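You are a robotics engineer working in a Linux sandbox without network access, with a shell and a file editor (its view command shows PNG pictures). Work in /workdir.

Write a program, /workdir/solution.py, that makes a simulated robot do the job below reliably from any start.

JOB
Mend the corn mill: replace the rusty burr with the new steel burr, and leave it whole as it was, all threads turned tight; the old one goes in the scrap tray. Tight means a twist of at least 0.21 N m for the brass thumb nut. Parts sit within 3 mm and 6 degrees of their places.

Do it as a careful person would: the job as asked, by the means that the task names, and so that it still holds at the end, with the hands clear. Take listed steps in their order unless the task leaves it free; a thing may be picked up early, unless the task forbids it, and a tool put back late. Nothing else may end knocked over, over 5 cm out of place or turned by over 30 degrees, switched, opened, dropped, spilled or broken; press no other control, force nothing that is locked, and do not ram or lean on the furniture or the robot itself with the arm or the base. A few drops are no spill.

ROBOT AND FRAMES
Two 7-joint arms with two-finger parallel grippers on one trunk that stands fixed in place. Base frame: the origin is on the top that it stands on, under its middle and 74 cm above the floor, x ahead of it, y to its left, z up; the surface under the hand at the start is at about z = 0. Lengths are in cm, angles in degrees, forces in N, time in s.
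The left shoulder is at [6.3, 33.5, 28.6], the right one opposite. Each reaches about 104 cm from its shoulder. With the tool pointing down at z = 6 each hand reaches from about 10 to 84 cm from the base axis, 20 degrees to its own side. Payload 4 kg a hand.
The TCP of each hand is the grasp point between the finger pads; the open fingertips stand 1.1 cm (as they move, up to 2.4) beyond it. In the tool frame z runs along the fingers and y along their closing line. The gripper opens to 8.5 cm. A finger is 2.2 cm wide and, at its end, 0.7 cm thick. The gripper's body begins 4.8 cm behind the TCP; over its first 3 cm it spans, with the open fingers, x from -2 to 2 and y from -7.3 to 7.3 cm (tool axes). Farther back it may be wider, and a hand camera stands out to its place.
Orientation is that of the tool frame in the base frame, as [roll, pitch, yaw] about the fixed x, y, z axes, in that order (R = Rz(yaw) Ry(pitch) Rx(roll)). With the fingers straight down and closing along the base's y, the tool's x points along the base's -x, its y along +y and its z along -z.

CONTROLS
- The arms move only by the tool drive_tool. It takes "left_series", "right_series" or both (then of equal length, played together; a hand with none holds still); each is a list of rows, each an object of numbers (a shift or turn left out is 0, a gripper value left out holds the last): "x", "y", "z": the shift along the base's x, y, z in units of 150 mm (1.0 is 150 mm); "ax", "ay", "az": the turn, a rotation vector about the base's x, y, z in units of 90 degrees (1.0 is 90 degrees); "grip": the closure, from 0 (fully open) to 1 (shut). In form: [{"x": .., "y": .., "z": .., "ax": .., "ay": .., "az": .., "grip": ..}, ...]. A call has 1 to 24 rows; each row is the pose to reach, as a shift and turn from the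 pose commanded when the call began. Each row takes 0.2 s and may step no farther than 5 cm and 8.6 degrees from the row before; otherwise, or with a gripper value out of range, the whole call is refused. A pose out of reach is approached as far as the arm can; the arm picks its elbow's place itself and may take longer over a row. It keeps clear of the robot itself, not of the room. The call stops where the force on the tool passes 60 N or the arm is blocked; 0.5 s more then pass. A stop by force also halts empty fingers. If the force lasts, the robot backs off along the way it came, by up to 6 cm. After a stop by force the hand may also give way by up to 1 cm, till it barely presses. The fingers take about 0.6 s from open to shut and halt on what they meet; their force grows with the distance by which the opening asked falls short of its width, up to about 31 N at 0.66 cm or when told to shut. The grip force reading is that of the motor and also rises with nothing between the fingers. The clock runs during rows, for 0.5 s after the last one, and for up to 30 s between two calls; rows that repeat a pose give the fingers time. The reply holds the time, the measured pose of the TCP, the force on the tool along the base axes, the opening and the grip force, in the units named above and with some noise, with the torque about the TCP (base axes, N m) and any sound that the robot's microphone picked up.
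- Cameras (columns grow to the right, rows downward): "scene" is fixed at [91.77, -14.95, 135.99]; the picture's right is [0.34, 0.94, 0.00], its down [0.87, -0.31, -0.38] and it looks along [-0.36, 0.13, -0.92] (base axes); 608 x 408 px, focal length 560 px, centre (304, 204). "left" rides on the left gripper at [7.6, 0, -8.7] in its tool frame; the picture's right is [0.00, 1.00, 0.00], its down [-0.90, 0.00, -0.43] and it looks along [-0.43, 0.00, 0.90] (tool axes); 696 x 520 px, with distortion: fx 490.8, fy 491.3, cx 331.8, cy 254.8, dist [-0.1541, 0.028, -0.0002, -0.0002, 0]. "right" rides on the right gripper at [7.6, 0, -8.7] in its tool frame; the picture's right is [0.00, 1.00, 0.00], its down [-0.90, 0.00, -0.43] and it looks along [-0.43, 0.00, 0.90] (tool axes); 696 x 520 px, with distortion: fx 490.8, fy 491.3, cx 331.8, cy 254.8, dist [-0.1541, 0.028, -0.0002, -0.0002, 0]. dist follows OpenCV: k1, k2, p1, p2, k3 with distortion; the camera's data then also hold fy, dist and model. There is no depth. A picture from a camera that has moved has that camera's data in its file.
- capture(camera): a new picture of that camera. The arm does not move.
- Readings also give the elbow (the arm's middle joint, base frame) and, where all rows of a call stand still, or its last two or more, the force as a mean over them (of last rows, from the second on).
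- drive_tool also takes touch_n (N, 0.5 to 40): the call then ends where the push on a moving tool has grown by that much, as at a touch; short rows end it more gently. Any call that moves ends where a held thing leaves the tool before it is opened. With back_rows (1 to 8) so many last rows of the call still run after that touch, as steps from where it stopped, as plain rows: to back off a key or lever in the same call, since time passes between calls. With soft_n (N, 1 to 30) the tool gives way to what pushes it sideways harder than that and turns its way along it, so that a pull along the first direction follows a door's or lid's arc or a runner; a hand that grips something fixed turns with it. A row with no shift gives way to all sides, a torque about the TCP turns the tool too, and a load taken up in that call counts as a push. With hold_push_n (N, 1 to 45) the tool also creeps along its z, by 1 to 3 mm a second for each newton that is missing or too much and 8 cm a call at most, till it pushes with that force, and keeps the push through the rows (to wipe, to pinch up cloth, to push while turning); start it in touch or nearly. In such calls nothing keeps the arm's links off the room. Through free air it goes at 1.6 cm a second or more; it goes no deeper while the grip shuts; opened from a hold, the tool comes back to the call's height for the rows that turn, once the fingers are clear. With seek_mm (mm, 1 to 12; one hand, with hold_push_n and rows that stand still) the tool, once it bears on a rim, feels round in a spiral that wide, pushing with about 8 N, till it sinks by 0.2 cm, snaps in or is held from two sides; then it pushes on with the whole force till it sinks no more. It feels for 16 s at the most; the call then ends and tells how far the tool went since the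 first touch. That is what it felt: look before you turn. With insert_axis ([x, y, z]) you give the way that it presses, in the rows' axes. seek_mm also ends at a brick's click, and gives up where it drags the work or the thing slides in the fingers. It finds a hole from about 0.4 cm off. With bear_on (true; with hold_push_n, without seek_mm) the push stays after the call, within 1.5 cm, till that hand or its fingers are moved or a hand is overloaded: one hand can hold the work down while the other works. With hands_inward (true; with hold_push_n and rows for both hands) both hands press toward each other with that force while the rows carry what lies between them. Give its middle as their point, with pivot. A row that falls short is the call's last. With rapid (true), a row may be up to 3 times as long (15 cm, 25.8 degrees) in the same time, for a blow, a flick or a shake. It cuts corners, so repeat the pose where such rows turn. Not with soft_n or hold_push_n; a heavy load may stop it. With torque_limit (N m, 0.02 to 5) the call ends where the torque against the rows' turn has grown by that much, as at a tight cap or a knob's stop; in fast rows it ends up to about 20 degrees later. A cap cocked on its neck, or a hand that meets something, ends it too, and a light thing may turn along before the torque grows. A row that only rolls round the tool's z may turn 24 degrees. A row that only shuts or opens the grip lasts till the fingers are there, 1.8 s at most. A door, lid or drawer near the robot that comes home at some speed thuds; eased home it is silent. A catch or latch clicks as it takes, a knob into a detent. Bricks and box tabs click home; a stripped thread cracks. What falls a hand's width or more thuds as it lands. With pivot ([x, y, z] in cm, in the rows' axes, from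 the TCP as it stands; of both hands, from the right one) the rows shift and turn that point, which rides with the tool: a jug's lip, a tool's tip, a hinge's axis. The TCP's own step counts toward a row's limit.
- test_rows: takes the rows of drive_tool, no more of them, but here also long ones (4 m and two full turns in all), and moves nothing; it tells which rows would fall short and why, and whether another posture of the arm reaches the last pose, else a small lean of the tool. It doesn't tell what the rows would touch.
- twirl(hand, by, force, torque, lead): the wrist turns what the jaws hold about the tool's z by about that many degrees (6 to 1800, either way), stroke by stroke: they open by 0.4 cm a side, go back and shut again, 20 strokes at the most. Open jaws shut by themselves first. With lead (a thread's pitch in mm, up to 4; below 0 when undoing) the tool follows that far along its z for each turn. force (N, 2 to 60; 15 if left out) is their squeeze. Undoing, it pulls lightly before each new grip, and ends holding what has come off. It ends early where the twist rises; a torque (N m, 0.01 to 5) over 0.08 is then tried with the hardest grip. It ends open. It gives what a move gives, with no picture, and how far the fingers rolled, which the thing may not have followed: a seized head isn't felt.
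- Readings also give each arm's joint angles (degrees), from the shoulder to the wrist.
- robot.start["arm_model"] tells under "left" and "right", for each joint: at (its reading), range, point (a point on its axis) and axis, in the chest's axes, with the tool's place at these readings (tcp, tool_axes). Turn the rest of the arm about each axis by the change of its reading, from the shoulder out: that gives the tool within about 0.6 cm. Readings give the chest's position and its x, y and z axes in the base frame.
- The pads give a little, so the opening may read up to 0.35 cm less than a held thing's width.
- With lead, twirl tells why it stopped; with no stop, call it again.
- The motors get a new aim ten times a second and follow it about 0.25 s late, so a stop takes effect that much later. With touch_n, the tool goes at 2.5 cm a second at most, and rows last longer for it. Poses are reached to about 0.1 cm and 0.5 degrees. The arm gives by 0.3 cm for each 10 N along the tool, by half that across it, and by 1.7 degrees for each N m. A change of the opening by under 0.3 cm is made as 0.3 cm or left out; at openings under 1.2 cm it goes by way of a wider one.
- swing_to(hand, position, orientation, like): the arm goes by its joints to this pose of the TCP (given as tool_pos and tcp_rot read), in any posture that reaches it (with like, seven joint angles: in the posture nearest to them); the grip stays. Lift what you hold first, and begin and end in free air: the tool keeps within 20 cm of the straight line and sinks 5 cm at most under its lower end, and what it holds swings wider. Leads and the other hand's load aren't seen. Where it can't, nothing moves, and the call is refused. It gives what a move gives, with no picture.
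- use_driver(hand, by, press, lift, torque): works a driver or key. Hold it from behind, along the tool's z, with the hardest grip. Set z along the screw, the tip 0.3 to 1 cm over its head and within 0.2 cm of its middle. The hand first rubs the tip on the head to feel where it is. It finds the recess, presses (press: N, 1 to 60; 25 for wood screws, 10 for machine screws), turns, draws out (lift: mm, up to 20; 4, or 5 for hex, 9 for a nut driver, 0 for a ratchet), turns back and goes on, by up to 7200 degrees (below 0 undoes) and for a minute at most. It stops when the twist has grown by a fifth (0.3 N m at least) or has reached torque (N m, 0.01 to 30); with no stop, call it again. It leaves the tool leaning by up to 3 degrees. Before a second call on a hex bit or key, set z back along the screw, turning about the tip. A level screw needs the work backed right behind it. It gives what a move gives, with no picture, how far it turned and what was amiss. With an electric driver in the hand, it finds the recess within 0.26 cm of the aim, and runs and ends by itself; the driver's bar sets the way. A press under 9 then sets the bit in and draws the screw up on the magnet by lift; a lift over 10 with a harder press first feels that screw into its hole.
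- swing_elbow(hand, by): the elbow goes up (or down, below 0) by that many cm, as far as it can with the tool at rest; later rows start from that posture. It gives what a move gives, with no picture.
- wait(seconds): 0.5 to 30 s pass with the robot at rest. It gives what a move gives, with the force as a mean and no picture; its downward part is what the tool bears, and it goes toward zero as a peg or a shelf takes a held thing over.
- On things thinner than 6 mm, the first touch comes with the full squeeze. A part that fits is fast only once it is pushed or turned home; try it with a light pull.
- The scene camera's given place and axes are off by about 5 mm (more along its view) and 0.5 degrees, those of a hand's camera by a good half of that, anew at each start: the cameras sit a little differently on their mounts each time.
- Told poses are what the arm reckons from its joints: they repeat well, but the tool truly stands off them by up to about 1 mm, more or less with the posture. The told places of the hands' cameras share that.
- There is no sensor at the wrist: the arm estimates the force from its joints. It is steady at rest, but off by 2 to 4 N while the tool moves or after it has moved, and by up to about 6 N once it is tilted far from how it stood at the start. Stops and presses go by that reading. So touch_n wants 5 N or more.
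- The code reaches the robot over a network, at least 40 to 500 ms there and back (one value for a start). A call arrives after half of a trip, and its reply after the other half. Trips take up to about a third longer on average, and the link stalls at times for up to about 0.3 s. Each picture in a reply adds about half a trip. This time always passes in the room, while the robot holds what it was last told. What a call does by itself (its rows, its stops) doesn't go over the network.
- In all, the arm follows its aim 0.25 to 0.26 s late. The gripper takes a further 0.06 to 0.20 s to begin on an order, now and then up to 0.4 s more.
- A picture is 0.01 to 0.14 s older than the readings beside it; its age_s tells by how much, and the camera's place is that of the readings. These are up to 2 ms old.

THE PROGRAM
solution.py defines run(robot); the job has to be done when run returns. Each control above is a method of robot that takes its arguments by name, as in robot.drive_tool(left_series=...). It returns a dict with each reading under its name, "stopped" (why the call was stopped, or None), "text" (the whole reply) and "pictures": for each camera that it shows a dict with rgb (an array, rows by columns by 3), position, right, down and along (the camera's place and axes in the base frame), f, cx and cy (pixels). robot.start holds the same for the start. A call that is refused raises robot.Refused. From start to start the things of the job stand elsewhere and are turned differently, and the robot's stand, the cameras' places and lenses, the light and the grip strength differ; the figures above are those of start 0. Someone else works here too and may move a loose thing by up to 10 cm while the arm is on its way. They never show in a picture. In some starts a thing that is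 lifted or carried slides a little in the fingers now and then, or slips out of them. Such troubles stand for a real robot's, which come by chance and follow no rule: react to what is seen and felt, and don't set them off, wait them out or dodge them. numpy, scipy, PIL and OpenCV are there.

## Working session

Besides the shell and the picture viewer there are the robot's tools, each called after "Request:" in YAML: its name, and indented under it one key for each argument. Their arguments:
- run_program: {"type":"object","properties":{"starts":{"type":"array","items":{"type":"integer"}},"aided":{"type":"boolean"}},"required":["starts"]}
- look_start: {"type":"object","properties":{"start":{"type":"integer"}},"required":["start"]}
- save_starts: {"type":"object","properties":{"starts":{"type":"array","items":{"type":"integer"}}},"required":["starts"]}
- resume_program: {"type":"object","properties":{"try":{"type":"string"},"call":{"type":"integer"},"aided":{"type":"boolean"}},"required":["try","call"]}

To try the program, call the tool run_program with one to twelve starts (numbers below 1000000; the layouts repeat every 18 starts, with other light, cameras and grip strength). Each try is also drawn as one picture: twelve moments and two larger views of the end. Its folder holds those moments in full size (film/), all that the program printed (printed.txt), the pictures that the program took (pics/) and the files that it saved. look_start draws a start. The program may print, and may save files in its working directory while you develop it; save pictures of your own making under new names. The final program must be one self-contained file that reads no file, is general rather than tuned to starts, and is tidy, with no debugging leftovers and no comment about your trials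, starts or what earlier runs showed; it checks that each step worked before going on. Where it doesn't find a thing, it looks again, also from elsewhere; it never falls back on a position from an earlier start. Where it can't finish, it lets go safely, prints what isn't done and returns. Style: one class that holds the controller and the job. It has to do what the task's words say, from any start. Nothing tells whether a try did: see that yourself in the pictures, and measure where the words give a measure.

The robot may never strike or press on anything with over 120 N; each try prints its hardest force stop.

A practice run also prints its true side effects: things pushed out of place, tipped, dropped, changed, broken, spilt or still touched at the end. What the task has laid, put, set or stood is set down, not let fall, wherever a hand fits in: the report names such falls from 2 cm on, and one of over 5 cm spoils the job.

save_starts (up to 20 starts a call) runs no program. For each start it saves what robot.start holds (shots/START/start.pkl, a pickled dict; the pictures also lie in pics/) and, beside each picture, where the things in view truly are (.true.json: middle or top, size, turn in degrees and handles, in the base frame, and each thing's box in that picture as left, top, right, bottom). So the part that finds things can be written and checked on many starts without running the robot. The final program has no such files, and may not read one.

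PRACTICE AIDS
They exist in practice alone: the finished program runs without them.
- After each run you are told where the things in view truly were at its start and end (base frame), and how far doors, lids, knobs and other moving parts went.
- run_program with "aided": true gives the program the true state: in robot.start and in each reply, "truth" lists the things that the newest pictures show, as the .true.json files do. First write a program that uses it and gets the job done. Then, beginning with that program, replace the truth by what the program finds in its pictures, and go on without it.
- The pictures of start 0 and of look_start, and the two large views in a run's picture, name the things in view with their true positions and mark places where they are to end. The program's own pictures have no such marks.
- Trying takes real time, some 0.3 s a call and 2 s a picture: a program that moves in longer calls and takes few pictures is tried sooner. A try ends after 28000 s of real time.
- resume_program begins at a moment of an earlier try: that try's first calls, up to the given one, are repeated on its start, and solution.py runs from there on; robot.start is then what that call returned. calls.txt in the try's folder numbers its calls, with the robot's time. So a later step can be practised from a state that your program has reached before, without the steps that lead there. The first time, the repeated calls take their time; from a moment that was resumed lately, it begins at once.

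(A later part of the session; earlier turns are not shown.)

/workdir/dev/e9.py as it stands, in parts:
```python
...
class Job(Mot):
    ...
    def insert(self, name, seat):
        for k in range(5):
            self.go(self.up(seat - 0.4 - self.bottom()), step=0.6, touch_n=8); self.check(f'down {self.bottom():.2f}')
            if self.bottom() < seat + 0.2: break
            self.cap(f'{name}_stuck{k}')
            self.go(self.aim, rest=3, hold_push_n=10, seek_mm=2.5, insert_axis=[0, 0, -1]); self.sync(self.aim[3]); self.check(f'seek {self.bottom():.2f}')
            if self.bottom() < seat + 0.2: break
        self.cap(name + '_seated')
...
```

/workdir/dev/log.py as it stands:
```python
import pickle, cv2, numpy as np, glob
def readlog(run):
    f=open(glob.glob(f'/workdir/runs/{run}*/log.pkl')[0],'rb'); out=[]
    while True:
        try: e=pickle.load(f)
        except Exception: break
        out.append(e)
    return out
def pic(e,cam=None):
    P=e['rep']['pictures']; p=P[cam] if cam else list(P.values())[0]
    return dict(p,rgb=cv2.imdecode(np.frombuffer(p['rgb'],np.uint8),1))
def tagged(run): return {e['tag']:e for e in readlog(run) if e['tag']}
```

```bash
cd /workdir && cut -c1-260 runs/009_start2/printed.txt | sed -n 1,400p | grep -v "^back\|^turned" | cut -c1-230 | sed -n 1,200p
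```

```text
parked [35.92, 45.33, 51.66] [94.4, -22.1, 78.8, 64.6, 24.6, 117.5, 175.4] 3.2
spot hopper [36.8 -8.4  0. ] 39 1.8
spot crank [25.5  0.1  0. ] 195 3.52
spot nut [49.5 18.4  0. ] 50 3.04
at nut     t20.1 [49.52, 4.28, 18.47, -108.8, -0.0, 0.1] F[0.6, 0.1, 0.6] Mz0.06 w4.27 g0.0 J[65, 48, 52, 70, -37, 78, -125]  
      TRUE brass thumb nut [49.5, 4.3, 16.6] yaw -15.0 tilt 0 [15.7, 17.5]
      TRUE brass thumb nut [49.5, 4.3, 16.7] yaw -74.0 tilt 0 [15.8, 17.6]
      TRUE brass thumb nut [49.5, 4.3, 16.8] yaw -134.0 tilt 0 [15.9, 17.7]
      TRUE brass thumb nut [49.5, 4.3, 16.9] yaw 167.0 tilt 0 [16.0, 17.8]
      TRUE brass thumb nut [49.5, 4.3, 17.0] yaw 108.0 tilt 0 [16.1, 17.9]
      TRUE brass thumb nut [49.5, 4.3, 17.1] yaw 48.0 tilt 0 [16.2, 18.0]
      TRUE brass thumb nut [49.5, 4.3, 17.2] yaw -11.0 tilt 0 [16.3, 18.1]
      TRUE brass thumb nut [49.5, 4.3, 17.4] yaw -71.0 tilt 1 [16.5, 18.3]
lifted     t115.9 [49.46, 4.32, 22.01, 191.1, -0.2, -0.1] F[2.2, -0.1, 0.7] Mz-0.17 w3.05 g43.0 J[14, 55, -68, 64, 50, 89, 120]  
      TRUE brass thumb nut [49.4, 4.4, 20.1] yaw -71.0 tilt 1 [19.2, 21.0]
   az nut 150 rel 100 cost 3.08 gap 1.8
over spot  t118.7 [49.49, 18.43, 4.29, 150.1, -0.0, 0.0] F[3.4, -1.2, 0.4] Mz0.01 w3.05 g43.0 J[35, 73, -53, 45, 51, 78, 80]  
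      TRUE brass thumb nut [49.4, 18.5, 2.4] yaw -112.0 tilt 0 [1.5, 3.3]
down       t120.8 [49.51, 18.48, 2.83, 150.1, -0.0, 0.0] F[2.1, -1.4, 0.8] Mz0.09 w3.05 g42.6 J[35, 74, -52, 45, 51, 77, 80] stopped in row 5 (right hand): the force on the tool changed by as muc 
      TRUE brass thumb nut [49.5, 18.5, 0.9] yaw -111.0 tilt 0 [0.0, 1.8]
left       t123.0 [49.46, 18.45, 9.86, 150.1, -0.0, 0.0] F[2.4, -1.5, 0.2] Mz0.07 w4.25 g0.0 J[36, 69, -53, 42, 48, 83, 82]  
      TRUE brass thumb nut [49.5, 18.5, 0.9] yaw -111.0 tilt 0 [0.0, 1.8]
True
at crank   t128.8 [51.46, 6.29, 16.41, 225.0, 0.1, 0.0] F[2.1, 0.3, 1.5] Mz0.06 w3.17 g0.1 J[16, 62, -68, 61, 55, 86, 154]  
      TRUE mill crank [52.9, 7.8, 16.6] yaw 46.0 tilt 1 [13.8, 19.4]
gripped    t129.8 [51.47, 6.27, 16.39, 225.0, 0.2, 0.0] F[2.2, -0.1, 0.9] Mz0.06 w1.61 g42.4 J[17, 62, -68, 61, 55, 86, 154]  
      TRUE mill crank [53.0, 7.8, 16.6] yaw 45.0 tilt 2 [13.7, 19.5]
lifted     t131.4 [51.44, 6.24, 21.44, 225.0, 0.2, 0.0] F[2.5, 0.0, 0.8] Mz-0.28 w1.61 g42.7 J[18, 59, -70, 56, 54, 92, 156]  
      TRUE mill crank [52.9, 7.8, 21.6] yaw 45.0 tilt 2 [18.7, 24.5]
over spot  t134.8 [28.1, 0.75, 3.89, 195.0, 0.1, -0.4] F[3.4, -1.1, -1.1] Mz-0.04 w1.61 g42.3 J[20, 53, -57, 113, 60, 50, 84]  
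      TRUE mill crank [30.1, 1.3, 4.1] yaw 15.0 tilt 2 [1.2, 6.9]
down       t136.7 [28.14, 0.81, 2.47, 195.0, -0.6, 0.1] F[3.3, -0.7, 1.8] Mz0.03 w1.61 g42.7 J[22, 54, -55, 114, 63, 49, 82] stopped in row 5 (right hand): the force on the tool changed by as muc 
      TRUE mill crank [30.1, 1.4, 2.7] yaw 15.0 tilt 0 [0.0, 5.4]
left       t138.7 [28.17, 0.74, 9.55, 194.9, -0.0, -0.1] F[1.8, 0.8, -1.2] Mz-0.2 w3.24 g0.0 J[17, 48, -63, 110, 52, 56, 90]  
      TRUE mill crank [30.1, 1.4, 2.7] yaw 15.0 tilt 0 [0.0, 5.4]
   az hopper 150 rel 109 cost 10.02 gap 0.2
at hopper  t143.4 [49.48, 4.3, 13.97, 150.1, -0.0, 0.1] F[3.7, -0.5, 1.8] Mz0.25 w4.03 g0.0 J[17, 54, -52, 71, 42, 74, 82]  
      TRUE mill hopper [49.5, 4.3, 10.0] yaw 45.0 tilt 0 [6.2, 13.9]
gripped    t144.7 [49.49, 4.28, 14.0, 150.1, -0.0, 0.1] F[4.1, -1.4, 2.2] Mz0.25 w2.4 g42.5 J[17, 54, -52, 71, 42, 74, 82]  
      TRUE mill hopper [49.5, 4.3, 10.0] yaw 37.0 tilt 0 [6.2, 13.9]
lifted     t147.3 [49.47, 4.26, 26.86, 150.1, -0.0, 0.2] F[1.7, 1.3, -2.4] Mz-0.19 w2.4 g42.9 J[19, 48, -55, 57, 38, 90, 88]  
      TRUE mill hopper [49.4, 4.3, 22.9] yaw 37.0 tilt 0 [19.0, 26.7]
   az hopper 150 rel 111 cost 0.0 gap 6.8
over spot  t149.7 [36.75, -8.48, 9.29, 150.1, -0.0, 0.1] F[3.9, -0.6, 1.5] Mz-0.14 w2.4 g42.4 J[3, 42, -54, 113, 45, 49, 69]  
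      TRUE mill hopper [36.7, -8.4, 5.3] yaw 37.0 tilt 0 [1.5, 9.2]
down       t151.6 [36.76, -8.41, 7.8, 150.1, -0.0, 0.2] F[4.1, -0.6, 2.3] Mz0.13 w2.4 g43.4 J[4, 43, -52, 113, 46, 48, 68] stopped in row 5 (right hand): the force on the tool changed by as muc 
      TRUE mill hopper [36.8, -8.4, 3.8] yaw 37.0 tilt 0 [0.0, 7.7]
left       t153.6 [36.77, -8.42, 14.88, 150.1, -0.0, 0.0] F[2.6, -0.1, 1.7] Mz-0.23 w3.96 g0.0 J[-1, 36, -59, 109, 38, 57, 75]  
      TRUE mill hopper [36.8, -8.4, 3.8] yaw 37.0 tilt 0 [0.0, 7.7]
   az old 130 rel 89 cost 0.13 gap 5.6
at old     t158.8 [49.84, 3.88, 9.25, 130.2, 41.8, 0.0] F[0.9, 0.3, 1.8] Mz-0.06 w6.65 g0.0 J[-4, 73, -62, 67, 18, 67, 91]  
      TRUE rusty burr [49.5, 4.3, 7.3] yaw 45.0 tilt 0 [6.2, 8.4]
gripped    t160.3 [49.81, 3.85, 9.24, 130.2, 41.8, 0.0] F[0.9, 0.4, 1.8] Mz-0.08 w5.57 g42.3 J[-4, 73, -62, 67, 18, 67, 91]  
      TRUE rusty burr [49.5, 4.3, 7.3] yaw 45.0 tilt 0 [6.2, 8.4]
lifted     t162.9 [49.82, 3.94, 22.0, 130.2, 41.8, 0.1] F[1.8, 0.7, -2.9] Mz-0.12 w5.57 g43.0 J[-3, 63, -66, 61, 13, 79, 87]  
      TRUE rusty burr [49.5, 4.3, 20.1] yaw 45.0 tilt 0 [19.0, 21.2]
   az old 70 rel 29 cost 0.42 gap 7.8
over spot  t165.8 [68.0, 19.42, 7.03, 70.1, 42.0, 0.1] F[1.3, -1.7, -0.8] Mz0.28 w5.57 g42.5 J[16, 70, -38, 58, 10, 26, 40]  
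      TRUE rusty burr [68.1, 19.9, 5.0] yaw -15.0 tilt 0 [3.9, 6.1]
down       t168.7 [68.08, 19.42, 3.42, 70.1, 42.0, 0.1] F[2.4, -1.0, 0.5] Mz0.26 w5.57 g42.4 J[16, 73, -38, 58, 11, 23, 42] stopped in row 9 (right hand): the force on the tool changed by as muc 
      TRUE rusty burr [68.2, 19.9, 1.5] yaw -15.0 tilt 0 [0.4, 2.6]
left       t170.8 [67.92, 19.41, 10.44, 70.1, 41.9, 0.1] F[2.4, -0.7, 1.0] Mz0.18 w6.72 g0.0 J[16, 66, -37, 58, 10, 29, 39]  
      TRUE rusty burr [68.2, 19.9, 1.5] yaw -15.0 tilt 0 [0.4, 2.6]
   az burr 50 rel -4 cost 23.12 gap -0.2
look       t173.7 [40.39, 12.91, 10.06, 49.9, 42.3, 0.1] F[1.4, 1.1, 1.0] Mz0.16 w7.73 g0.0 J[52, 37, -3, 122, -13, -22, 10]  
      TRUE steel burr [40.7, 13.4, 1.1] yaw -77.0 tilt 0 [0.0, 2.2]
at burr    t176.3 [40.37, 13.0, 3.09, 49.9, 42.1, 0.1] F[0.9, 1.7, 1.6] Mz0.06 w6.72 g0.1 J[51, 48, -5, 122, -11, -32, 8]  
      TRUE steel burr [40.7, 13.4, 1.1] yaw -77.0 tilt 0 [0.0, 2.2]
gripped    t178.0 [40.33, 12.99, 3.07, 50.0, 42.1, 0.1] F[0.5, 1.6, 2.5] Mz0.02 w5.57 g42.6 J[51, 48, -5, 122, -11, -32, 8]  
      TRUE steel burr [40.7, 13.4, 1.1] yaw -77.0 tilt 0 [0.0, 2.2]
hover      t181.1 [49.67, 3.8, 21.87, 112.1, 41.9, -0.2] F[0.9, 0.0, -0.9] Mz-0.15 w5.57 g42.7 J[-14, 65, -78, 78, 26, 61, 62]  
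      TRUE steel burr [49.5, 4.3, 19.9] yaw -15.0 tilt 0 [18.8, 21.0]
hover2     t182.1 [49.65, 3.81, 21.06, 112.1, 42.0, -0.1] F[1.2, -0.6, -0.4] Mz-0.1 w5.57 g42.6 J[-14, 65, -78, 79, 27, 60, 63]  
      TRUE steel burr [49.5, 4.3, 19.1] yaw -15.0 tilt 0 [18.0, 20.2]
down 6.22  t188.1 [49.69, 3.78, 9.29, 112.0, 42.0, 0.0] F[0.9, 0.3, 0.5] Mz0.1 w5.57 g42.5 J[-13, 75, -72, 84, 33, 50, 66] stopped in row 21 (right hand): the force on the tool changed by as mu 
      TRUE steel burr [49.5, 4.3, 7.3] yaw -15.0 tilt 0 [6.2, 8.4]
released   t190.5 [49.67, 3.77, 16.34, 112.0, 41.9, -0.1] F[0.4, 1.1, 1.8] Mz-0.25 w6.72 g0.1 J[-14, 69, -75, 82, 29, 55, 64]  
      TRUE steel burr [49.5, 4.3, 7.3] yaw -15.0 tilt 0 [6.2, 8.4]
   az hopper 105 rel 66 cost 0.05 gap 8.0
look       t192.9 [36.69, -8.47, 14.77, 104.9, -0.0, -0.3] F[2.2, -0.6, 0.7] Mz-0.07 w4.99 g0.0 J[-1, 36, -59, 109, 38, 56, 29]  
      TRUE mill hopper [36.8, -8.4, 3.8] yaw 37.0 tilt 0 [0.0, 7.7]
at hopper  t195.7 [36.78, -8.41, 7.78, 104.9, -0.1, 0.1] F[2.2, -0.3, -0.2] Mz0.03 w4.01 g0.1 J[4, 43, -52, 113, 47, 48, 22]  
      TRUE mill hopper [36.8, -8.4, 3.8] yaw 37.0 tilt 0 [0.0, 7.7]
gripped    t196.9 [36.79, -8.41, 7.79, 104.9, -0.1, 0.1] F[2.4, -0.2, -0.1] Mz0.05 w2.4 g42.9 J[4, 43, -52, 113, 47, 48, 22]  
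      TRUE mill hopper [36.8, -8.4, 3.8] yaw 37.0 tilt 0 [0.0, 7.7]
hover      t201.7 [49.48, 4.31, 26.54, -7.0, 0.2, -0.1] F[2.1, -1.4, -2.1] Mz0.18 w2.4 g43.0 J[28, 41, -28, 58, 18, 84, -59]  
      TRUE mill hopper [49.5, 4.3, 22.6] yaw -75.0 tilt 0 [18.8, 26.5]
hover2     t202.7 [49.51, 4.33, 25.75, -6.9, 0.3, -0.1] F[2.5, 0.0, -0.4] Mz0.14 w2.4 g42.6 J[28, 41, -28, 60, 18, 83, -59]  
      TRUE mill hopper [49.5, 4.3, 21.8] yaw -75.0 tilt 0 [17.9, 25.7]
down 6.20  t208.3 [49.5, 4.29, 13.99, -6.9, 0.3, 0.0] F[0.8, -1.7, 5.6] Mz0.0 w2.4 g42.8 J[27, 47, -27, 72, 21, 66, -62]  
      TRUE mill hopper [49.5, 4.3, 10.0] yaw -74.0 tilt 0 [6.2, 13.9]
released   t211.2 [49.43, 4.23, 20.7, -6.9, 0.3, 0.0] F[2.0, 0.6, -1.0] Mz-0.21 w3.96 g0.1 J[27, 43, -27, 66, 19, 75, -60]  
      TRUE mill hopper [49.5, 4.3, 10.0] yaw -74.0 tilt 0 [6.2, 13.9]
   az crank 195 rel 138 cost 2.29 gap 2.5
look       t218.1 [28.15, 0.77, 9.52, 195.2, -0.2, -0.1] F[4.1, -0.2, 1.1] Mz-0.07 w4.25 g0.1 J[14, 54, -72, 110, 59, 64, 84]  
      TRUE mill crank [30.1, 1.4, 2.7] yaw 15.0 tilt 0 [0.0, 5.4]
at crank   t220.7 [28.03, 0.83, 2.56, 195.1, -0.2, -0.1] F[2.3, -1.2, 0.4] Mz-0.03 w3.17 g0.0 J[18, 60, -65, 113, 69, 58, 77]  
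      TRUE mill crank [30.1, 1.4, 2.7] yaw 15.0 tilt 0 [0.0, 5.4]
gripped    t221.7 [28.03, 0.81, 2.55, 195.1, -0.1, -0.1] F[2.1, -1.4, 0.6] Mz-0.02 w1.61 g43.2 J[18, 60, -65, 113, 69, 58, 77]  
      TRUE mill crank [30.1, 1.4, 2.7] yaw 15.0 tilt 0 [0.0, 5.4]
hover      t224.7 [51.52, 6.21, 21.32, 224.9, -0.0, -0.2] F[3.4, -0.2, 0.0] Mz0.03 w1.61 g42.6 J[17, 62, -76, 56, 59, 95, 154]  
      TRUE mill crank [53.1, 7.8, 21.5] yaw 45.0 tilt 0 [18.7, 24.2]
hover2     t225.7 [51.39, 6.09, 20.49, 224.8, 0.1, -0.1] F[4.2, -0.6, 0.1] Mz0.14 w1.61 g42.4 J[16, 63, -77, 58, 60, 95, 153]  
      TRUE mill crank [52.9, 7.7, 20.6] yaw 45.0 tilt 0 [17.9, 23.4]
down 14.03 t228.2 [51.4, 6.15, 16.54, 224.8, 0.2, -0.1] F[1.1, -0.4, 6.8] Mz0.05 w1.61 g42.6 J[15, 65, -76, 61, 61, 90, 151]  
      TRUE mill crank [53.0, 7.7, 16.7] yaw 45.0 tilt 1 [13.9, 19.4]
released   t231.0 [51.31, 6.14, 23.08, 224.9, -0.0, -0.2] F[2.4, -0.4, 0.1] Mz-0.31 w3.24 g0.0 J[17, 60, -76, 54, 58, 97, 155]  
      TRUE mill crank [53.1, 7.9, 16.3] yaw 45.0 tilt 6 [13.0, 19.6]
   az nut 150 rel 100 cost 3.31 gap 1.8
look       t234.1 [49.52, 18.42, 9.86, 150.0, 0.2, 0.3] F[1.0, -0.3, 0.8] Mz-0.14 w5.33 g0.1 J[35, 72, -61, 41, 56, 86, 80]  
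      TRUE brass thumb nut [49.5, 18.5, 0.9] yaw -111.0 tilt 0 [0.0, 1.8]
at nut     t236.9 [49.47, 18.51, 2.88, 150.1, -0.0, 0.0] F[3.0, 0.0, 0.7] Mz0.02 w4.32 g0.0 J[34, 76, -60, 46, 58, 79, 78]  
      TRUE brass thumb nut [49.5, 18.5, 0.9] yaw -111.0 tilt 0 [0.0, 1.8]
gripped    t238.6 [49.49, 18.47, 2.87, 150.1, -0.0, 0.0] F[2.8, -0.2, 0.9] Mz0.0 w3.05 g42.2 J[34, 76, -60, 46, 58, 79, 78]  
      TRUE brass thumb nut [49.5, 18.5, 0.9] yaw -111.0 tilt 0 [0.0, 1.8]
hover      t241.2 [49.54, 4.21, 21.64, 191.3, -0.0, 0.2] F[2.3, 0.6, -0.7] Mz0.07 w3.05 g42.3 J[13, 58, -74, 64, 55, 92, 118]  
      TRUE brass thumb nut [49.5, 4.2, 19.6] yaw -70.0 tilt 0 [18.7, 20.5]
hover2     t242.2 [49.51, 4.24, 20.92, 191.3, -0.0, 0.2] F[2.1, 0.7, -0.7] Mz-0.01 w3.05 g42.3 J[13, 59, -74, 65, 55, 91, 118]  
      TRUE brass thumb nut [49.5, 4.2, 18.9] yaw -70.0 tilt 0 [18.0, 19.9]
down 16.28 t244.2 [49.51, 4.23, 19.22, 191.2, -0.0, 0.1] F[2.3, -0.1, 1.3] Mz0.15 w3.05 g42.3 J[13, 60, -73, 66, 56, 89, 117] stopped in row 4 (right hand): the force on the tool changed by as muc 
      TRUE brass thumb nut [49.5, 4.3, 17.3] yaw -70.0 tilt 0 [16.3, 18.2]
in 0       t249.3 [49.49, 4.21, 19.12, -109.0, 0.1, 0.0] F[-0.3, -4.2, 0.1] Mz0.05 w3.0 g42.6 J[71, 56, 73, 70, -52, 88, -116]  
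      TRUE brass thumb nut [49.5, 4.3, 17.1] yaw -6.0 tilt 0 [16.2, 18.1]
in 1       t259.3 [49.56, 4.19, 19.07, 142.9, 0.1, 0.0] F[2.6, -1.2, -0.2] Mz0.0 w3.0 g42.4 J[26, 45, -31, 67, 22, 74, 88] stopped in row 3 (right hand): the torque grew by the amount asked; th 
      TRUE brass thumb nut [49.5, 4.3, 17.1] yaw -54.0 tilt 0 [16.2, 18.0]
twirl      t312.4 [49.49, 4.25, 18.73, 371.0, -0.3, -0.3] F[3.2, -1.0, 1.1] Mz0.07 w4.56 g0.0 J[35, 42, -10, 68, 8, 71, -34]  ['fingers rolled: 720.0', 'strokes: 5']
      TRUE brass thumb nut [49.5, 4.3, 16.9] yaw -54.0 tilt 0 [16.0, 17.8]
      TRUE mill crank [53.1, 7.9, 16.3] yaw 45.0 tilt 6 [13.0, 19.6]
None
twirl      t372.7 [49.52, 4.25, 18.49, 370.4, -0.6, -0.6] F[2.8, 1.8, -1.6] Mz0.11 w4.56 g0.1 J[38, 42, -5, 67, 4, 72, -33]  ['fingers rolled: 720.0', 'strokes: 6']
      TRUE brass thumb nut [49.5, 4.3, 16.6] yaw -56.0 tilt 0 [15.7, 17.5]
      TRUE mill crank [53.0, 7.9, 16.4] yaw 45.0 tilt 4 [13.2, 19.6]
None
twirl      t414.2 [49.48, 4.22, 18.35, 408.4, -0.9, -0.1] F[4.2, 0.5, 1.7] Mz-0.03 w4.61 g0.1 J[34, 43, -13, 67, 10, 72, 2] the twist at the wrist rose to the torque asked for ['fingers rolled: 369.0', 'strokes: 5']
      TRUE brass thumb nut [49.5, 4.3, 16.5] yaw -87.0 tilt 0 [15.6, 17.4]
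      TRUE mill crank [53.0, 7.7, 16.7] yaw 44.0 tilt 0 [14.0, 19.4]
the twist at the wrist rose to the torque asked for
end        t415.2 [49.48, 4.24, 25.35, 408.5, -0.8, -0.1] F[2.5, -1.6, -0.2] Mz0.05 w4.61 g0.1 J[34, 40, -13, 59, 9, 82, 2]  
      TRUE brass thumb nut [49.5, 4.3, 16.5] yaw -87.0 tilt 0 [15.6, 17.4]
      TRUE mill crank [53.0, 7.7, 16.7] yaw 44.0 tilt 0 [14.0, 19.4]
      TRUE mill hopper [49.5, 4.3, 10.0] yaw -74.0 tilt 0 [6.2, 13.9]
      TRUE steel burr [49.5, 4.3, 7.3] yaw -15.0 tilt 0 [6.2, 8.4]
      TRUE rusty burr [68.2, 19.9, 1.5] yaw -15.0 tilt 0 [0.4, 2.6]
```

```bash
cd /workdir && for s in 0 1 3 5 6 8 11 14; do echo "== $s"; grep -E "^(down [0-9]|seek|MOVED|LOST|FAILED|SHORT|twirl|in [0-9]|travel)" runs/009_start$s/printed.txt | cut -c1-150; done; cat runs/009_start2/*.txt | tail -5 | cut -c1-200; ls runs/009_start2 runs/009_start2/film
```

```text
== 0
LOST       t209.1 [43.97, 14.53, 4.69, 120.2, 42.3, -0.4] F[-1.4, 0.0, 10.5] Mz0.19 w0.0 g21.5 J[18, 61, -26, 80, 151, -45, -69]  
FAILED lost
== 1
down 6.20  t190.3 [42.76, -26.77, 9.27, -66.5, 41.8, 0.1] F[0.1, 1.8, -2.0] Mz-0.36 w5.55 g33.3 J[41, 39, -1, 120, -126, -52, 26] stopped in row 21 (r
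down 6.16  t210.3 [42.94, -27.06, 13.92, 53.2, 0.1, 0.0] F[0.7, 0.7, 0.8] Mz0.01 w2.4 g32.9 J[-39, 60, -91, 113, -118, -80, 161] stopped in row 21 (ri
SHORT      t226.9 [50.11, -21.97, 18.14, 73.4, -0.0, 0.1] F[1.4, 0.8, -0.8] Mz0.02 w1.6 g33.0 J[-20, 83, -118, 94, -100, -117, 175]  
travel failed t226.9 [50.11, -21.97, 18.14, 73.4, -0.0, 0.1] F[1.4, 0.8, -0.8] Mz0.02 w1.6 g33.0 J[-20, 83, -118, 94, -100, -117, 175]  
FAILED travel
== 3
down 6.21  t212.4 [42.67, -3.15, 9.25, 127.1, 42.1, -0.1] F[-0.8, -0.7, -2.6] Mz0.01 w5.59 g39.3 J[-21, 77, -78, 92, 36, 60, 74] stopped in row 21 (ri
travel failed t225.3 [33.17, -12.18, 14.83, 90.0, -0.0, 0.1] F[-0.9, -1.2, -1.6] Mz-0.03 w0.0 g30.0 J[-8, 32, -63, 118, 36, 52, 14] stopped in row 4 (
FAILED travel
== 5
down 6.23  t191.4 [42.93, -27.46, 9.23, 82.3, 41.9, -0.3] F[1.3, -0.8, -2.8] Mz0.09 w5.59 g36.3 J[-68, 72, -77, 120, 44, 39, 56] stopped in row 21 (ri
down 6.14  t211.1 [43.05, -26.97, 13.96, 67.3, 0.1, -0.0] F[-1.4, 0.5, 0.9] Mz-0.01 w2.4 g37.0 J[-31, 35, -59, 113, 38, 53, 20] stopped in row 21 (rig
down 13.94 t228.6 [45.78, -27.01, 16.54, 179.9, -0.0, -0.1] F[0.1, 0.1, 0.8] Mz0.3 w1.6 g36.6 J[-38, 53, -85, 106, 55, 76, 118] stopped in row 8 (righ
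down 16.39 t246.2 [43.09, -27.0, 19.24, 159.9, -0.0, -0.1] F[-0.5, -0.3, 1.4] Mz0.0 w3.0 g36.6 J[-41, 46, -85, 108, 48, 74, 101] stopped in row 4 (rig
in 0       t247.8 [43.07, -27.03, 19.23, 125.7, 0.4, 0.0] F[-0.5, -0.3, 0.7] Mz0.13 w3.0 g36.8 J[-35, 31, -63, 108, 31, 61, 85] stopped in row 3 (righ
twirl      t300.5 [43.02, -26.99, 19.03, -19.8, -0.8, 0.6] F[0.9, -0.6, -1.0] Mz0.08 w4.63 g0.0 J[1, 18, -9, 109, 2, 54, -31]  ['fingers rolled: 720.0
twirl      t353.1 [43.02, -26.99, 18.73, -199.6, 1.0, -1.1] F[-0.1, 0.2, 0.0] Mz-0.11 w4.51 g0.1 J[58, 31, 72, 111, -34, 64, -170]  ['fingers rolled: 
twirl      t421.9 [43.04, -27.03, 18.48, -123.1, -1.3, -1.2] F[-0.4, 0.3, -0.9] Mz0.17 w4.51 g0.1 J[50, 25, 58, 112, -27, 58, -103] the twist at the w
== 6
down 6.21  t206.3 [53.17, -27.44, 9.29, 110.2, 41.9, -0.1] F[-3.4, -0.4, 1.1] Mz-0.46 w5.52 g38.0 J[-46, 81, -81, 80, 38, 77, 86] stopped in row 21 (r
down 6.13  t230.1 [53.13, -27.05, 13.99, -17.7, -0.0, 0.1] F[-3.4, -1.1, 1.0] Mz-0.06 w2.52 g37.7 J[-17, 39, -39, 94, 28, 57, -48] stopped in row 21 (
down 14.00 t251.8 [55.8, -27.02, 16.61, 180.1, -0.1, 0.0] F[-0.6, 0.7, 2.3] Mz-0.04 w1.61 g38.1 J[-30, 60, -80, 86, 59, 84, 128] stopped in row 8 (rig
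down 16.44 t270.0 [53.07, -27.06, 19.27, 157.9, -0.0, 0.2] F[-2.0, 0.3, 0.7] Mz-0.16 w3.0 g37.7 J[-27, 42, -60, 89, 38, 71, 118] stopped in row 4 (rig
in 0       t272.3 [53.03, -27.11, 19.25, 109.5, 0.1, 0.2] F[-3.4, 0.3, -0.4] Mz0.02 w3.0 g37.1 J[-9, 31, -25, 90, 14, 62, 90] stopped in row 3 (right 
twirl      t326.1 [53.02, -27.06, 18.99, 337.4, -0.4, -0.2] F[-1.6, 0.6, 2.0] Mz-0.06 w4.68 g0.0 J[4, 29, -4, 90, 2, 61, -32]  ['fingers rolled: 720.0
twirl      t377.2 [53.0, -27.08, 18.71, 158.1, 0.4, -0.6] F[-1.5, 0.4, -0.2] Mz-0.01 w4.68 g0.1 J[44, 40, 63, 93, -38, 71, -175]  ['fingers rolled: 72
twirl      t444.9 [53.01, -27.05, 18.45, 255.7, -0.5, -0.2] F[-1.3, 0.4, 0.3] Mz-0.12 w4.68 g0.0 J[28, 31, 33, 93, -19, 62, -94] the twist at the wris
== 8
down 6.21  t192.5 [53.15, -27.43, 9.3, 106.7, 42.0, 0.1] F[-0.4, -2.1, -1.9] Mz-0.06 w5.57 g41.4 J[-48, 88, -91, 82, 48, 80, 76] stopped in row 21 (ri
down 6.22  t213.4 [53.11, -27.02, 13.99, -6.3, 0.2, -0.1] F[0.0, -0.8, 2.0] Mz0.12 w2.39 g41.9 J[-24, 44, -53, 94, 39, 62, -47] stopped in row 21 (rig
down 13.91 t231.8 [55.74, -26.99, 16.48, 179.9, 0.1, -0.1] F[1.4, -1.2, 2.7] Mz0.01 w1.6 g42.3 J[-30, 64, -87, 86, 64, 89, 125] stopped in row 8 (righ
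down 16.40 t254.7 [52.97, -26.97, 19.25, 158.0, 0.1, 0.2] F[0.6, -1.2, 1.9] Mz0.19 w3.0 g42.1 J[-32, 58, -86, 89, 58, 87, 103] stopped in row 4 (right
in 0       t259.4 [52.97, -27.01, 19.11, -141.9, -0.2, 0.0] F[0.0, -2.0, 0.4] Mz0.12 w3.0 g41.6 J[51, 55, 89, 93, -56, 87, -101]  
in 1       t270.2 [52.97, -27.0, 19.08, 317.0, -0.0, 0.2] F[-0.1, -2.1, 1.7] Mz0.11 w3.0 g41.6 J[38, 34, 49, 93, -28, 66, -25] stopped in row 11 (righ
twirl      t332.2 [52.95, -26.98, 18.81, 316.6, -0.1, 0.6] F[1.2, -0.4, 0.4] Mz0.17 w4.52 g0.1 J[23, 29, 25, 93, -14, 61, -38]  ['fingers rolled: 720.
twirl      t393.6 [52.94, -26.98, 18.53, 316.7, -0.0, 0.5] F[0.1, 0.1, 0.9] Mz0.02 w4.52 g0.0 J[23, 30, 24, 93, -14, 60, -38]  ['fingers rolled: 720.0
twirl      t421.9 [52.97, -27.01, 18.41, 330.9, -0.0, 0.4] F[0.4, -1.2, 0.8] Mz0.03 w4.52 g0.0 J[18, 29, 17, 93, -10, 60, -28] the twist at the wrist 
== 11
down 6.21  t235.2 [43.06, -26.49, 9.22, -91.7, 41.9, 0.0] F[-0.2, 0.8, -2.6] Mz0.39 w5.51 g33.9 J[25, 46, -17, 102, -136, -73, 19] stopped in row 21 (
down 6.20  t260.6 [43.0, -27.04, 14.04, 30.0, -0.0, -0.2] F[-0.4, -0.2, 0.7] Mz0.32 w2.6 g33.6 J[-38, 47, -76, 113, -128, -65, 149] stopped in row 21 
SHORT      t282.1 [41.39, -22.67, 21.54, 89.1, -0.0, -0.1] F[-1.5, 1.0, -2.1] Mz0.08 w1.61 g34.0 J[-23, 78, -124, 107, -113, -117, 175]  
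travel failed t282.1 [41.39, -22.67, 21.54, 89.1, -0.0, -0.1] F[-1.5, 1.0, -2.1] Mz0.08 w1.61 g34.0 J[-23, 78, -124, 107, -113, -117, 175]  
FAILED travel
== 14
down 6.21  t223.7 [42.91, -26.56, 9.24, -73.5, 42.2, -0.2] F[2.4, 2.1, -1.6] Mz-0.39 w5.56 g32.5 J[86, 88, 98, 116, -54, 66, -49] stopped in row 21 (r
down 6.18  t249.4 [43.13, -26.94, 13.9, 29.9, -0.0, 0.0] F[-1.7, -0.1, 7.4] Mz-0.11 w2.59 g32.1 J[56, 38, 71, 116, -42, 59, 66]  
down 14.02 t279.5 [45.8, -26.97, 16.58, 179.7, -0.1, 0.0] F[1.9, 0.5, 2.1] Mz-0.03 w1.6 g32.7 J[4, 23, -6, 107, 3, 50, 168] stopped in row 8 (right ha
down 16.34 t298.9 [43.02, -27.0, 19.33, 159.8, 0.2, -0.1] F[0.6, 2.1, 1.1] Mz-0.07 w3.01 g32.7 J[7, 17, -3, 109, 1, 54, 150] stopped in row 4 (right h
in 0       t305.8 [42.99, -27.03, 19.23, -140.0, 0.1, 0.1] F[1.0, 0.5, 0.8] Mz-0.27 w3.01 g32.7 J[62, 59, 106, 111, -56, 92, -85]  
in 1       t319.6 [42.9, -27.08, 19.08, -140.3, -0.1, 0.2] F[1.0, -3.5, 1.7] Mz-0.19 w3.01 g32.7 J[63, 55, 102, 112, -54, 87, -88]  
in 2       t331.4 [42.9, -27.09, 18.99, -140.3, -0.1, 0.2] F[-0.3, -2.4, 1.1] Mz-0.12 w3.01 g32.1 J[64, 50, 97, 112, -50, 81, -92]  
in 3       t342.9 [42.92, -27.06, 18.84, -140.1, -0.0, 0.2] F[0.7, -4.0, -0.9] Mz-0.09 w3.01 g32.5 J[63, 51, 98, 112, -51, 82, -92]  
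in 4       t356.9 [42.92, -27.07, 18.8, -140.1, -0.1, 0.3] F[0.1, -2.5, 2.1] Mz-0.26 w3.01 g32.8 J[64, 50, 96, 112, -50, 80, -93]  
in 5       t369.9 [42.89, -27.09, 18.65, -140.2, -0.1, 0.2] F[1.1, -2.2, 0.0] Mz-0.04 w3.01 g32.1 J[64, 48, 95, 112, -49, 79, -94]  
twirl      t406.2 [43.03, -27.0, 18.55, -53.6, -0.0, -0.2] F[1.1, 0.8, 0.4] Mz-0.13 w4.52 g0.0 J[-1, 18, -13, 110, 5, 53, -68] the twist at the wrist 
      TRUE brass thumb nut [49.5, 4.3, 16.5] yaw -87.0 tilt 0 [15.6, 17.4]
      TRUE mill crank [53.0, 7.7, 16.7] yaw 44.0 tilt 0 [14.0, 19.4]
      TRUE mill hopper [49.5, 4.3, 10.0] yaw -74.0 tilt 0 [6.2, 13.9]
      TRUE steel burr [49.5, 4.3, 7.3] yaw -15.0 tilt 0 [6.2, 8.4]
      TRUE rusty burr [68.2, 19.9, 1.5] yaw -15.0 tilt 0 [0.4, 2.6]
runs/009_start2:
calls.txt
film
film.png
log.pkl
pics
printed.txt
solution.py

runs/009_start2/film:
00_0s.png
01_22s.png
02_46s.png
03_65s.png
04_83s.png
05_102s.png
06_127s.png
07_150s.png
08_178s.png
09_217s.png
10_312s.png
11_415s.png
```

```bash
cd /workdir && cat shots/0/*scene*.true.json 2>/dev/null | head -c 3000; ls shots/0 shots/0/pics; cat dev/dry.py dev/mont.py; sed -n 1,109p dev/base.py | grep -n "class Arm" -A45
```

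```text
shots/0:
pics
start.pkl

shots/0/pics:
000_left.json
000_left.png
000_left.true.json
000_right.json
000_right.png
000_right.true.json
000_scene.json
000_scene.png
000_scene.true.json
"""kinematic-free dry run to catch python errors"""
import sys,pickle,json,numpy as np,time
from scipy.spatial.transform import Rotation
s=int(sys.argv[1]); src=open('/workdir/solution.py').read(); G={}; exec(compile(src,'solution.py','exec'),G)
class R:
    class Refused(Exception): pass
    def __init__(self):
        self.start=pickle.load(open(f'/workdir/shots/{s}/start.pkl','rb')); T={}
        for c in ['left','right','scene']:
            for t in json.load(open(f'/workdir/shots/{s}/pics/000_{c}.true.json'))['things']: T[t['name']]=t
        T.setdefault('leaflet',dict(name='leaflet',centre=[-22,-7,13],yaw=85,tilt=0,foot_top_z=[0,26]))
        self.start['truth']=list(T.values()); self.st={k:v for k,v in self.start.items() if k not in('pictures','truth')}; self.st['pictures']={}
    def drive_tool(self,**k):
        for h in('left','right'):
            rows=k.get(h+'_series')
            if not rows: continue
            assert len(rows)<=24
            V=np.array([[r.get(a,0) for a in('x','y','z','ax','ay','az')] for r in [{}]+rows]); d=np.diff(V,axis=0)
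            assert np.linalg.norm(d[:,:3],axis=1).max()*15<=5, 'step'
            a=np.linalg.norm(d[:,3:],axis=1).max()*90
            if a>8.6 and np.abs(d[:,3:5]).max()>0: print('turn step',a)
            self.st[h+'_tool_pos']=list(np.array(self.st[h+'_tool_pos'])+V[-1,:3]*15)
            self.st[h+'_tcp_rot']=list((Rotation.from_rotvec(V[-1,3:]*90,degrees=True)*Rotation.from_euler('xyz',self.st[h+'_tcp_rot'],degrees=True)).as_euler('xyz',degrees=True))
            if 'grip' in rows[-1]: self.st[h+'_gripper_width']=max(3,8.53*(1-rows[-1]['grip']))
        self.st['t']+=0.2*len(rows or k['left_series'])+0.7
        return dict(self.st)
    def swing_to(self,hand,position,orientation,like=None):
        self.st[hand+'_tool_pos']=position; self.st[hand+'_tcp_rot']=orientation; return dict(self.st)
    def capture(self,camera): return dict(stopped=None,text='',pictures={})
    def test_rows(self,**k): return dict(stopped=None,text='',pictures={})
    def twirl(self,**k): return dict(self.st,stopped='x')
import os; os.chdir('/tmp'); t=time.process_time()
G['Job'].true=lambda self,n:(self.at[n][0].copy(),self.at[n][1]) if n in self.at else ((self.aim[:3]+G['tool_axes'](self.aim)@self.off,self.aim[3]+self.dyaw) if self.held else (np.array(self.T['steel burr']['centre'])*[1,1,0],10))
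G['run'](R()); print('cpu',time.process_time()-t)
import sys,cv2,numpy as np
# usage: mont.py out cols scale files...
out,cols,sc=sys.argv[1],int(sys.argv[2]),float(sys.argv[3])
ims=[]
for f in sys.argv[4:]:
    im=cv2.imread(f); im=cv2.resize(im,None,fx=sc,fy=sc,interpolation=cv2.INTER_CUBIC if sc>1 else cv2.INTER_AREA)
    cv2.putText(im,'/'.join(f.split('/')[-3:])[-32:],(5,18),0,0.55,(0,255,255),2); ims.append(im)
H=max(i.shape[0] for i in ims); W=max(i.shape[1] for i in ims)
ims=[cv2.copyMakeBorder(i,0,H-i.shape[0],0,W-i.shape[1],0) for i in ims]
while len(ims)%cols: ims.append(np.zeros_like(ims[0]))
cv2.imwrite(out,np.vstack([np.hstack(ims[i:i+cols]) for i in range(0,len(ims),cols)]))
74:class Arm:
75-    def __init__(s,start,h):
76-        m=start['arm_model'][h]
77-        s.q0=np.array(m['at']); s.lim=np.array(m['range']); s.pt=np.array(m['point'])+start['chest position']; s.ax=np.array(m['axis']); s.ax/=np.linalg.norm(s.ax,axis=1)[:,None]
78-        s.tcp=np.array(m['tcp'])+start['chest position']; s.R=Rot.from_matrix(np.array(m['tool_axes']).T).as_matrix()
79-    def fk(s,q):
80-        Rs=Rot.from_rotvec(s.ax*np.radians(np.array(q)-s.q0)[:,None]).as_matrix()
81-        R=np.eye(3); t=np.zeros(3); P=[];A=[]
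82-        for i in range(7):
83-            P.append(R@s.pt[i]+t); A.append(R@s.ax[i])
84-            t=t+R@(s.pt[i]-Rs[i]@s.pt[i]); R=R@Rs[i]
85-        return R@s.tcp+t,R@s.R,np.array(P),np.array(A)
86-    def ik(s,p,R,q,pref=None,it=60):
87-        q=np.array(q,float)
88-        for k in range(it):
89-            p1,R1,P,A=s.fk(q)
90-            e=np.r_[p-p1,30*Rot.from_matrix(R@R1.T).as_rotvec()]
91-            J=np.r_[np.cross(A,p1-P).T,30*A.T]
92-            Ji=J.T@np.linalg.inv(J@J.T+1.0*np.eye(6))
93-            dq=Ji@e
94-            if pref is not None and k<it-8: dq+=0.3*(np.eye(7)-Ji@J)@np.radians(pref-q)
95-            m=np.abs(dq).max()
96-            q=np.clip(q+np.degrees(dq)*min(1,0.4/max(m,1e-9)),s.lim[:,0]+3,s.lim[:,1]-3)
97-        return q,np.linalg.norm(e)
98-def canon(D,h,p,R):
99-    arm=Arm(D.r.start,h) if 'arm_model' in D.r.start else None
100-    sh=arm.pt[1]; w=np.array(p)-31*R[:,2]; az=np.degrees(np.arctan2(w[1]-sh[1],w[0]-sh[0]))
101-    q=np.array([az*arm.ax[0][2],15,0,90,0,70,0.])
102-    return arm.ik(np.array(p,float),R,q,pref=q)
103-def tail(r,h='right'):
104-    t=r['text']; return t[t.index('chest axes'):].split('\n',1)[1] if '\n' in t[t.index('chest axes'):] else ''
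105-def tr(D,*names):
106-    T=truth(D.last)
107-    for n in names:
108-        for k,v in T.items():
109-            if n in k and 'centre' in v: print('    TRUE',k,v['centre'],'yaw',v['yaw'],'tilt',v['tilt'],v['foot_top_z'])
```

```bash
cd /workdir && cat > dev/tags.py <<'E'
import sys; sys.path.insert(0,'/workdir/dev')
from log import *
# usage: tags.py out cols scale run:tag ...
out,cols,sc=sys.argv[1],int(sys.argv[2]),float(sys.argv[3]); C={}; ims=[]
for a in sys.argv[4:]:
    run,tags=a.split(':'); C.setdefault(run,tagged(run+'/'.rstrip('/')))
    for t in tags.split(','):
        if t not in C[run]: continue
        im=pic(C[run][t])['rgb'][:,:,::-1]; im=cv2.resize(im,None,fx=sc,fy=sc,interpolation=cv2.INTER_CUBIC if sc>1 else cv2.INTER_AREA)
        cv2.putText(im,run[-8:]+' '+t,(5,16),0,0.5,(0,255,255),1); ims.append(im)
H=max(i.shape[0] for i in ims); W=max(i.shape[1] for i in ims)
ims=[cv2.copyMakeBorder(i,0,H-i.shape[0],0,W-i.shape[1],0) for i in ims]
while len(ims)%cols: ims.append(np.zeros_like(ims[0]))
cv2.imwrite(out,np.vstack([np.hstack(ims[i:i+cols]) for i in range(0,len(ims),cols)]))
E
sed -i "s#glob.glob(f'/workdir/runs/{run}\*/log.pkl')\[0\]#f'/workdir/runs/{run}/log.pkl'#" dev/log.py
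python3 dev/tags.py view/a.png 3 0.9 009_start2:survey,cal0,cal1,cal2,nut_first,nut_lifted,nut_park_over,nut_park_left,crank_pre
python3 dev/tags.py view/b.png 3 0.9 009_start2:crank_off_grip,crank_lifted,crank_park_left,hopper_pre,hopper_off_grip,hopper_lifted,hopper_park_left,old_pre,old_off_grip
python3 dev/tags.py view/c.png 3 0.9 009_start2:old_lifted,old_tray_over,old_tray_left,burr_look,burr_fetch_grip,burr_hover,burr_hover2,burr_seated,burr_done
python3 dev/tags.py view/d.png 3 0.9 009_start2:hopper_look,hopper_hover2,hopper_done,crank_look,crank_hover2,crank_done,nut_look,nut_hover2,end
```

```text
(no output)
```

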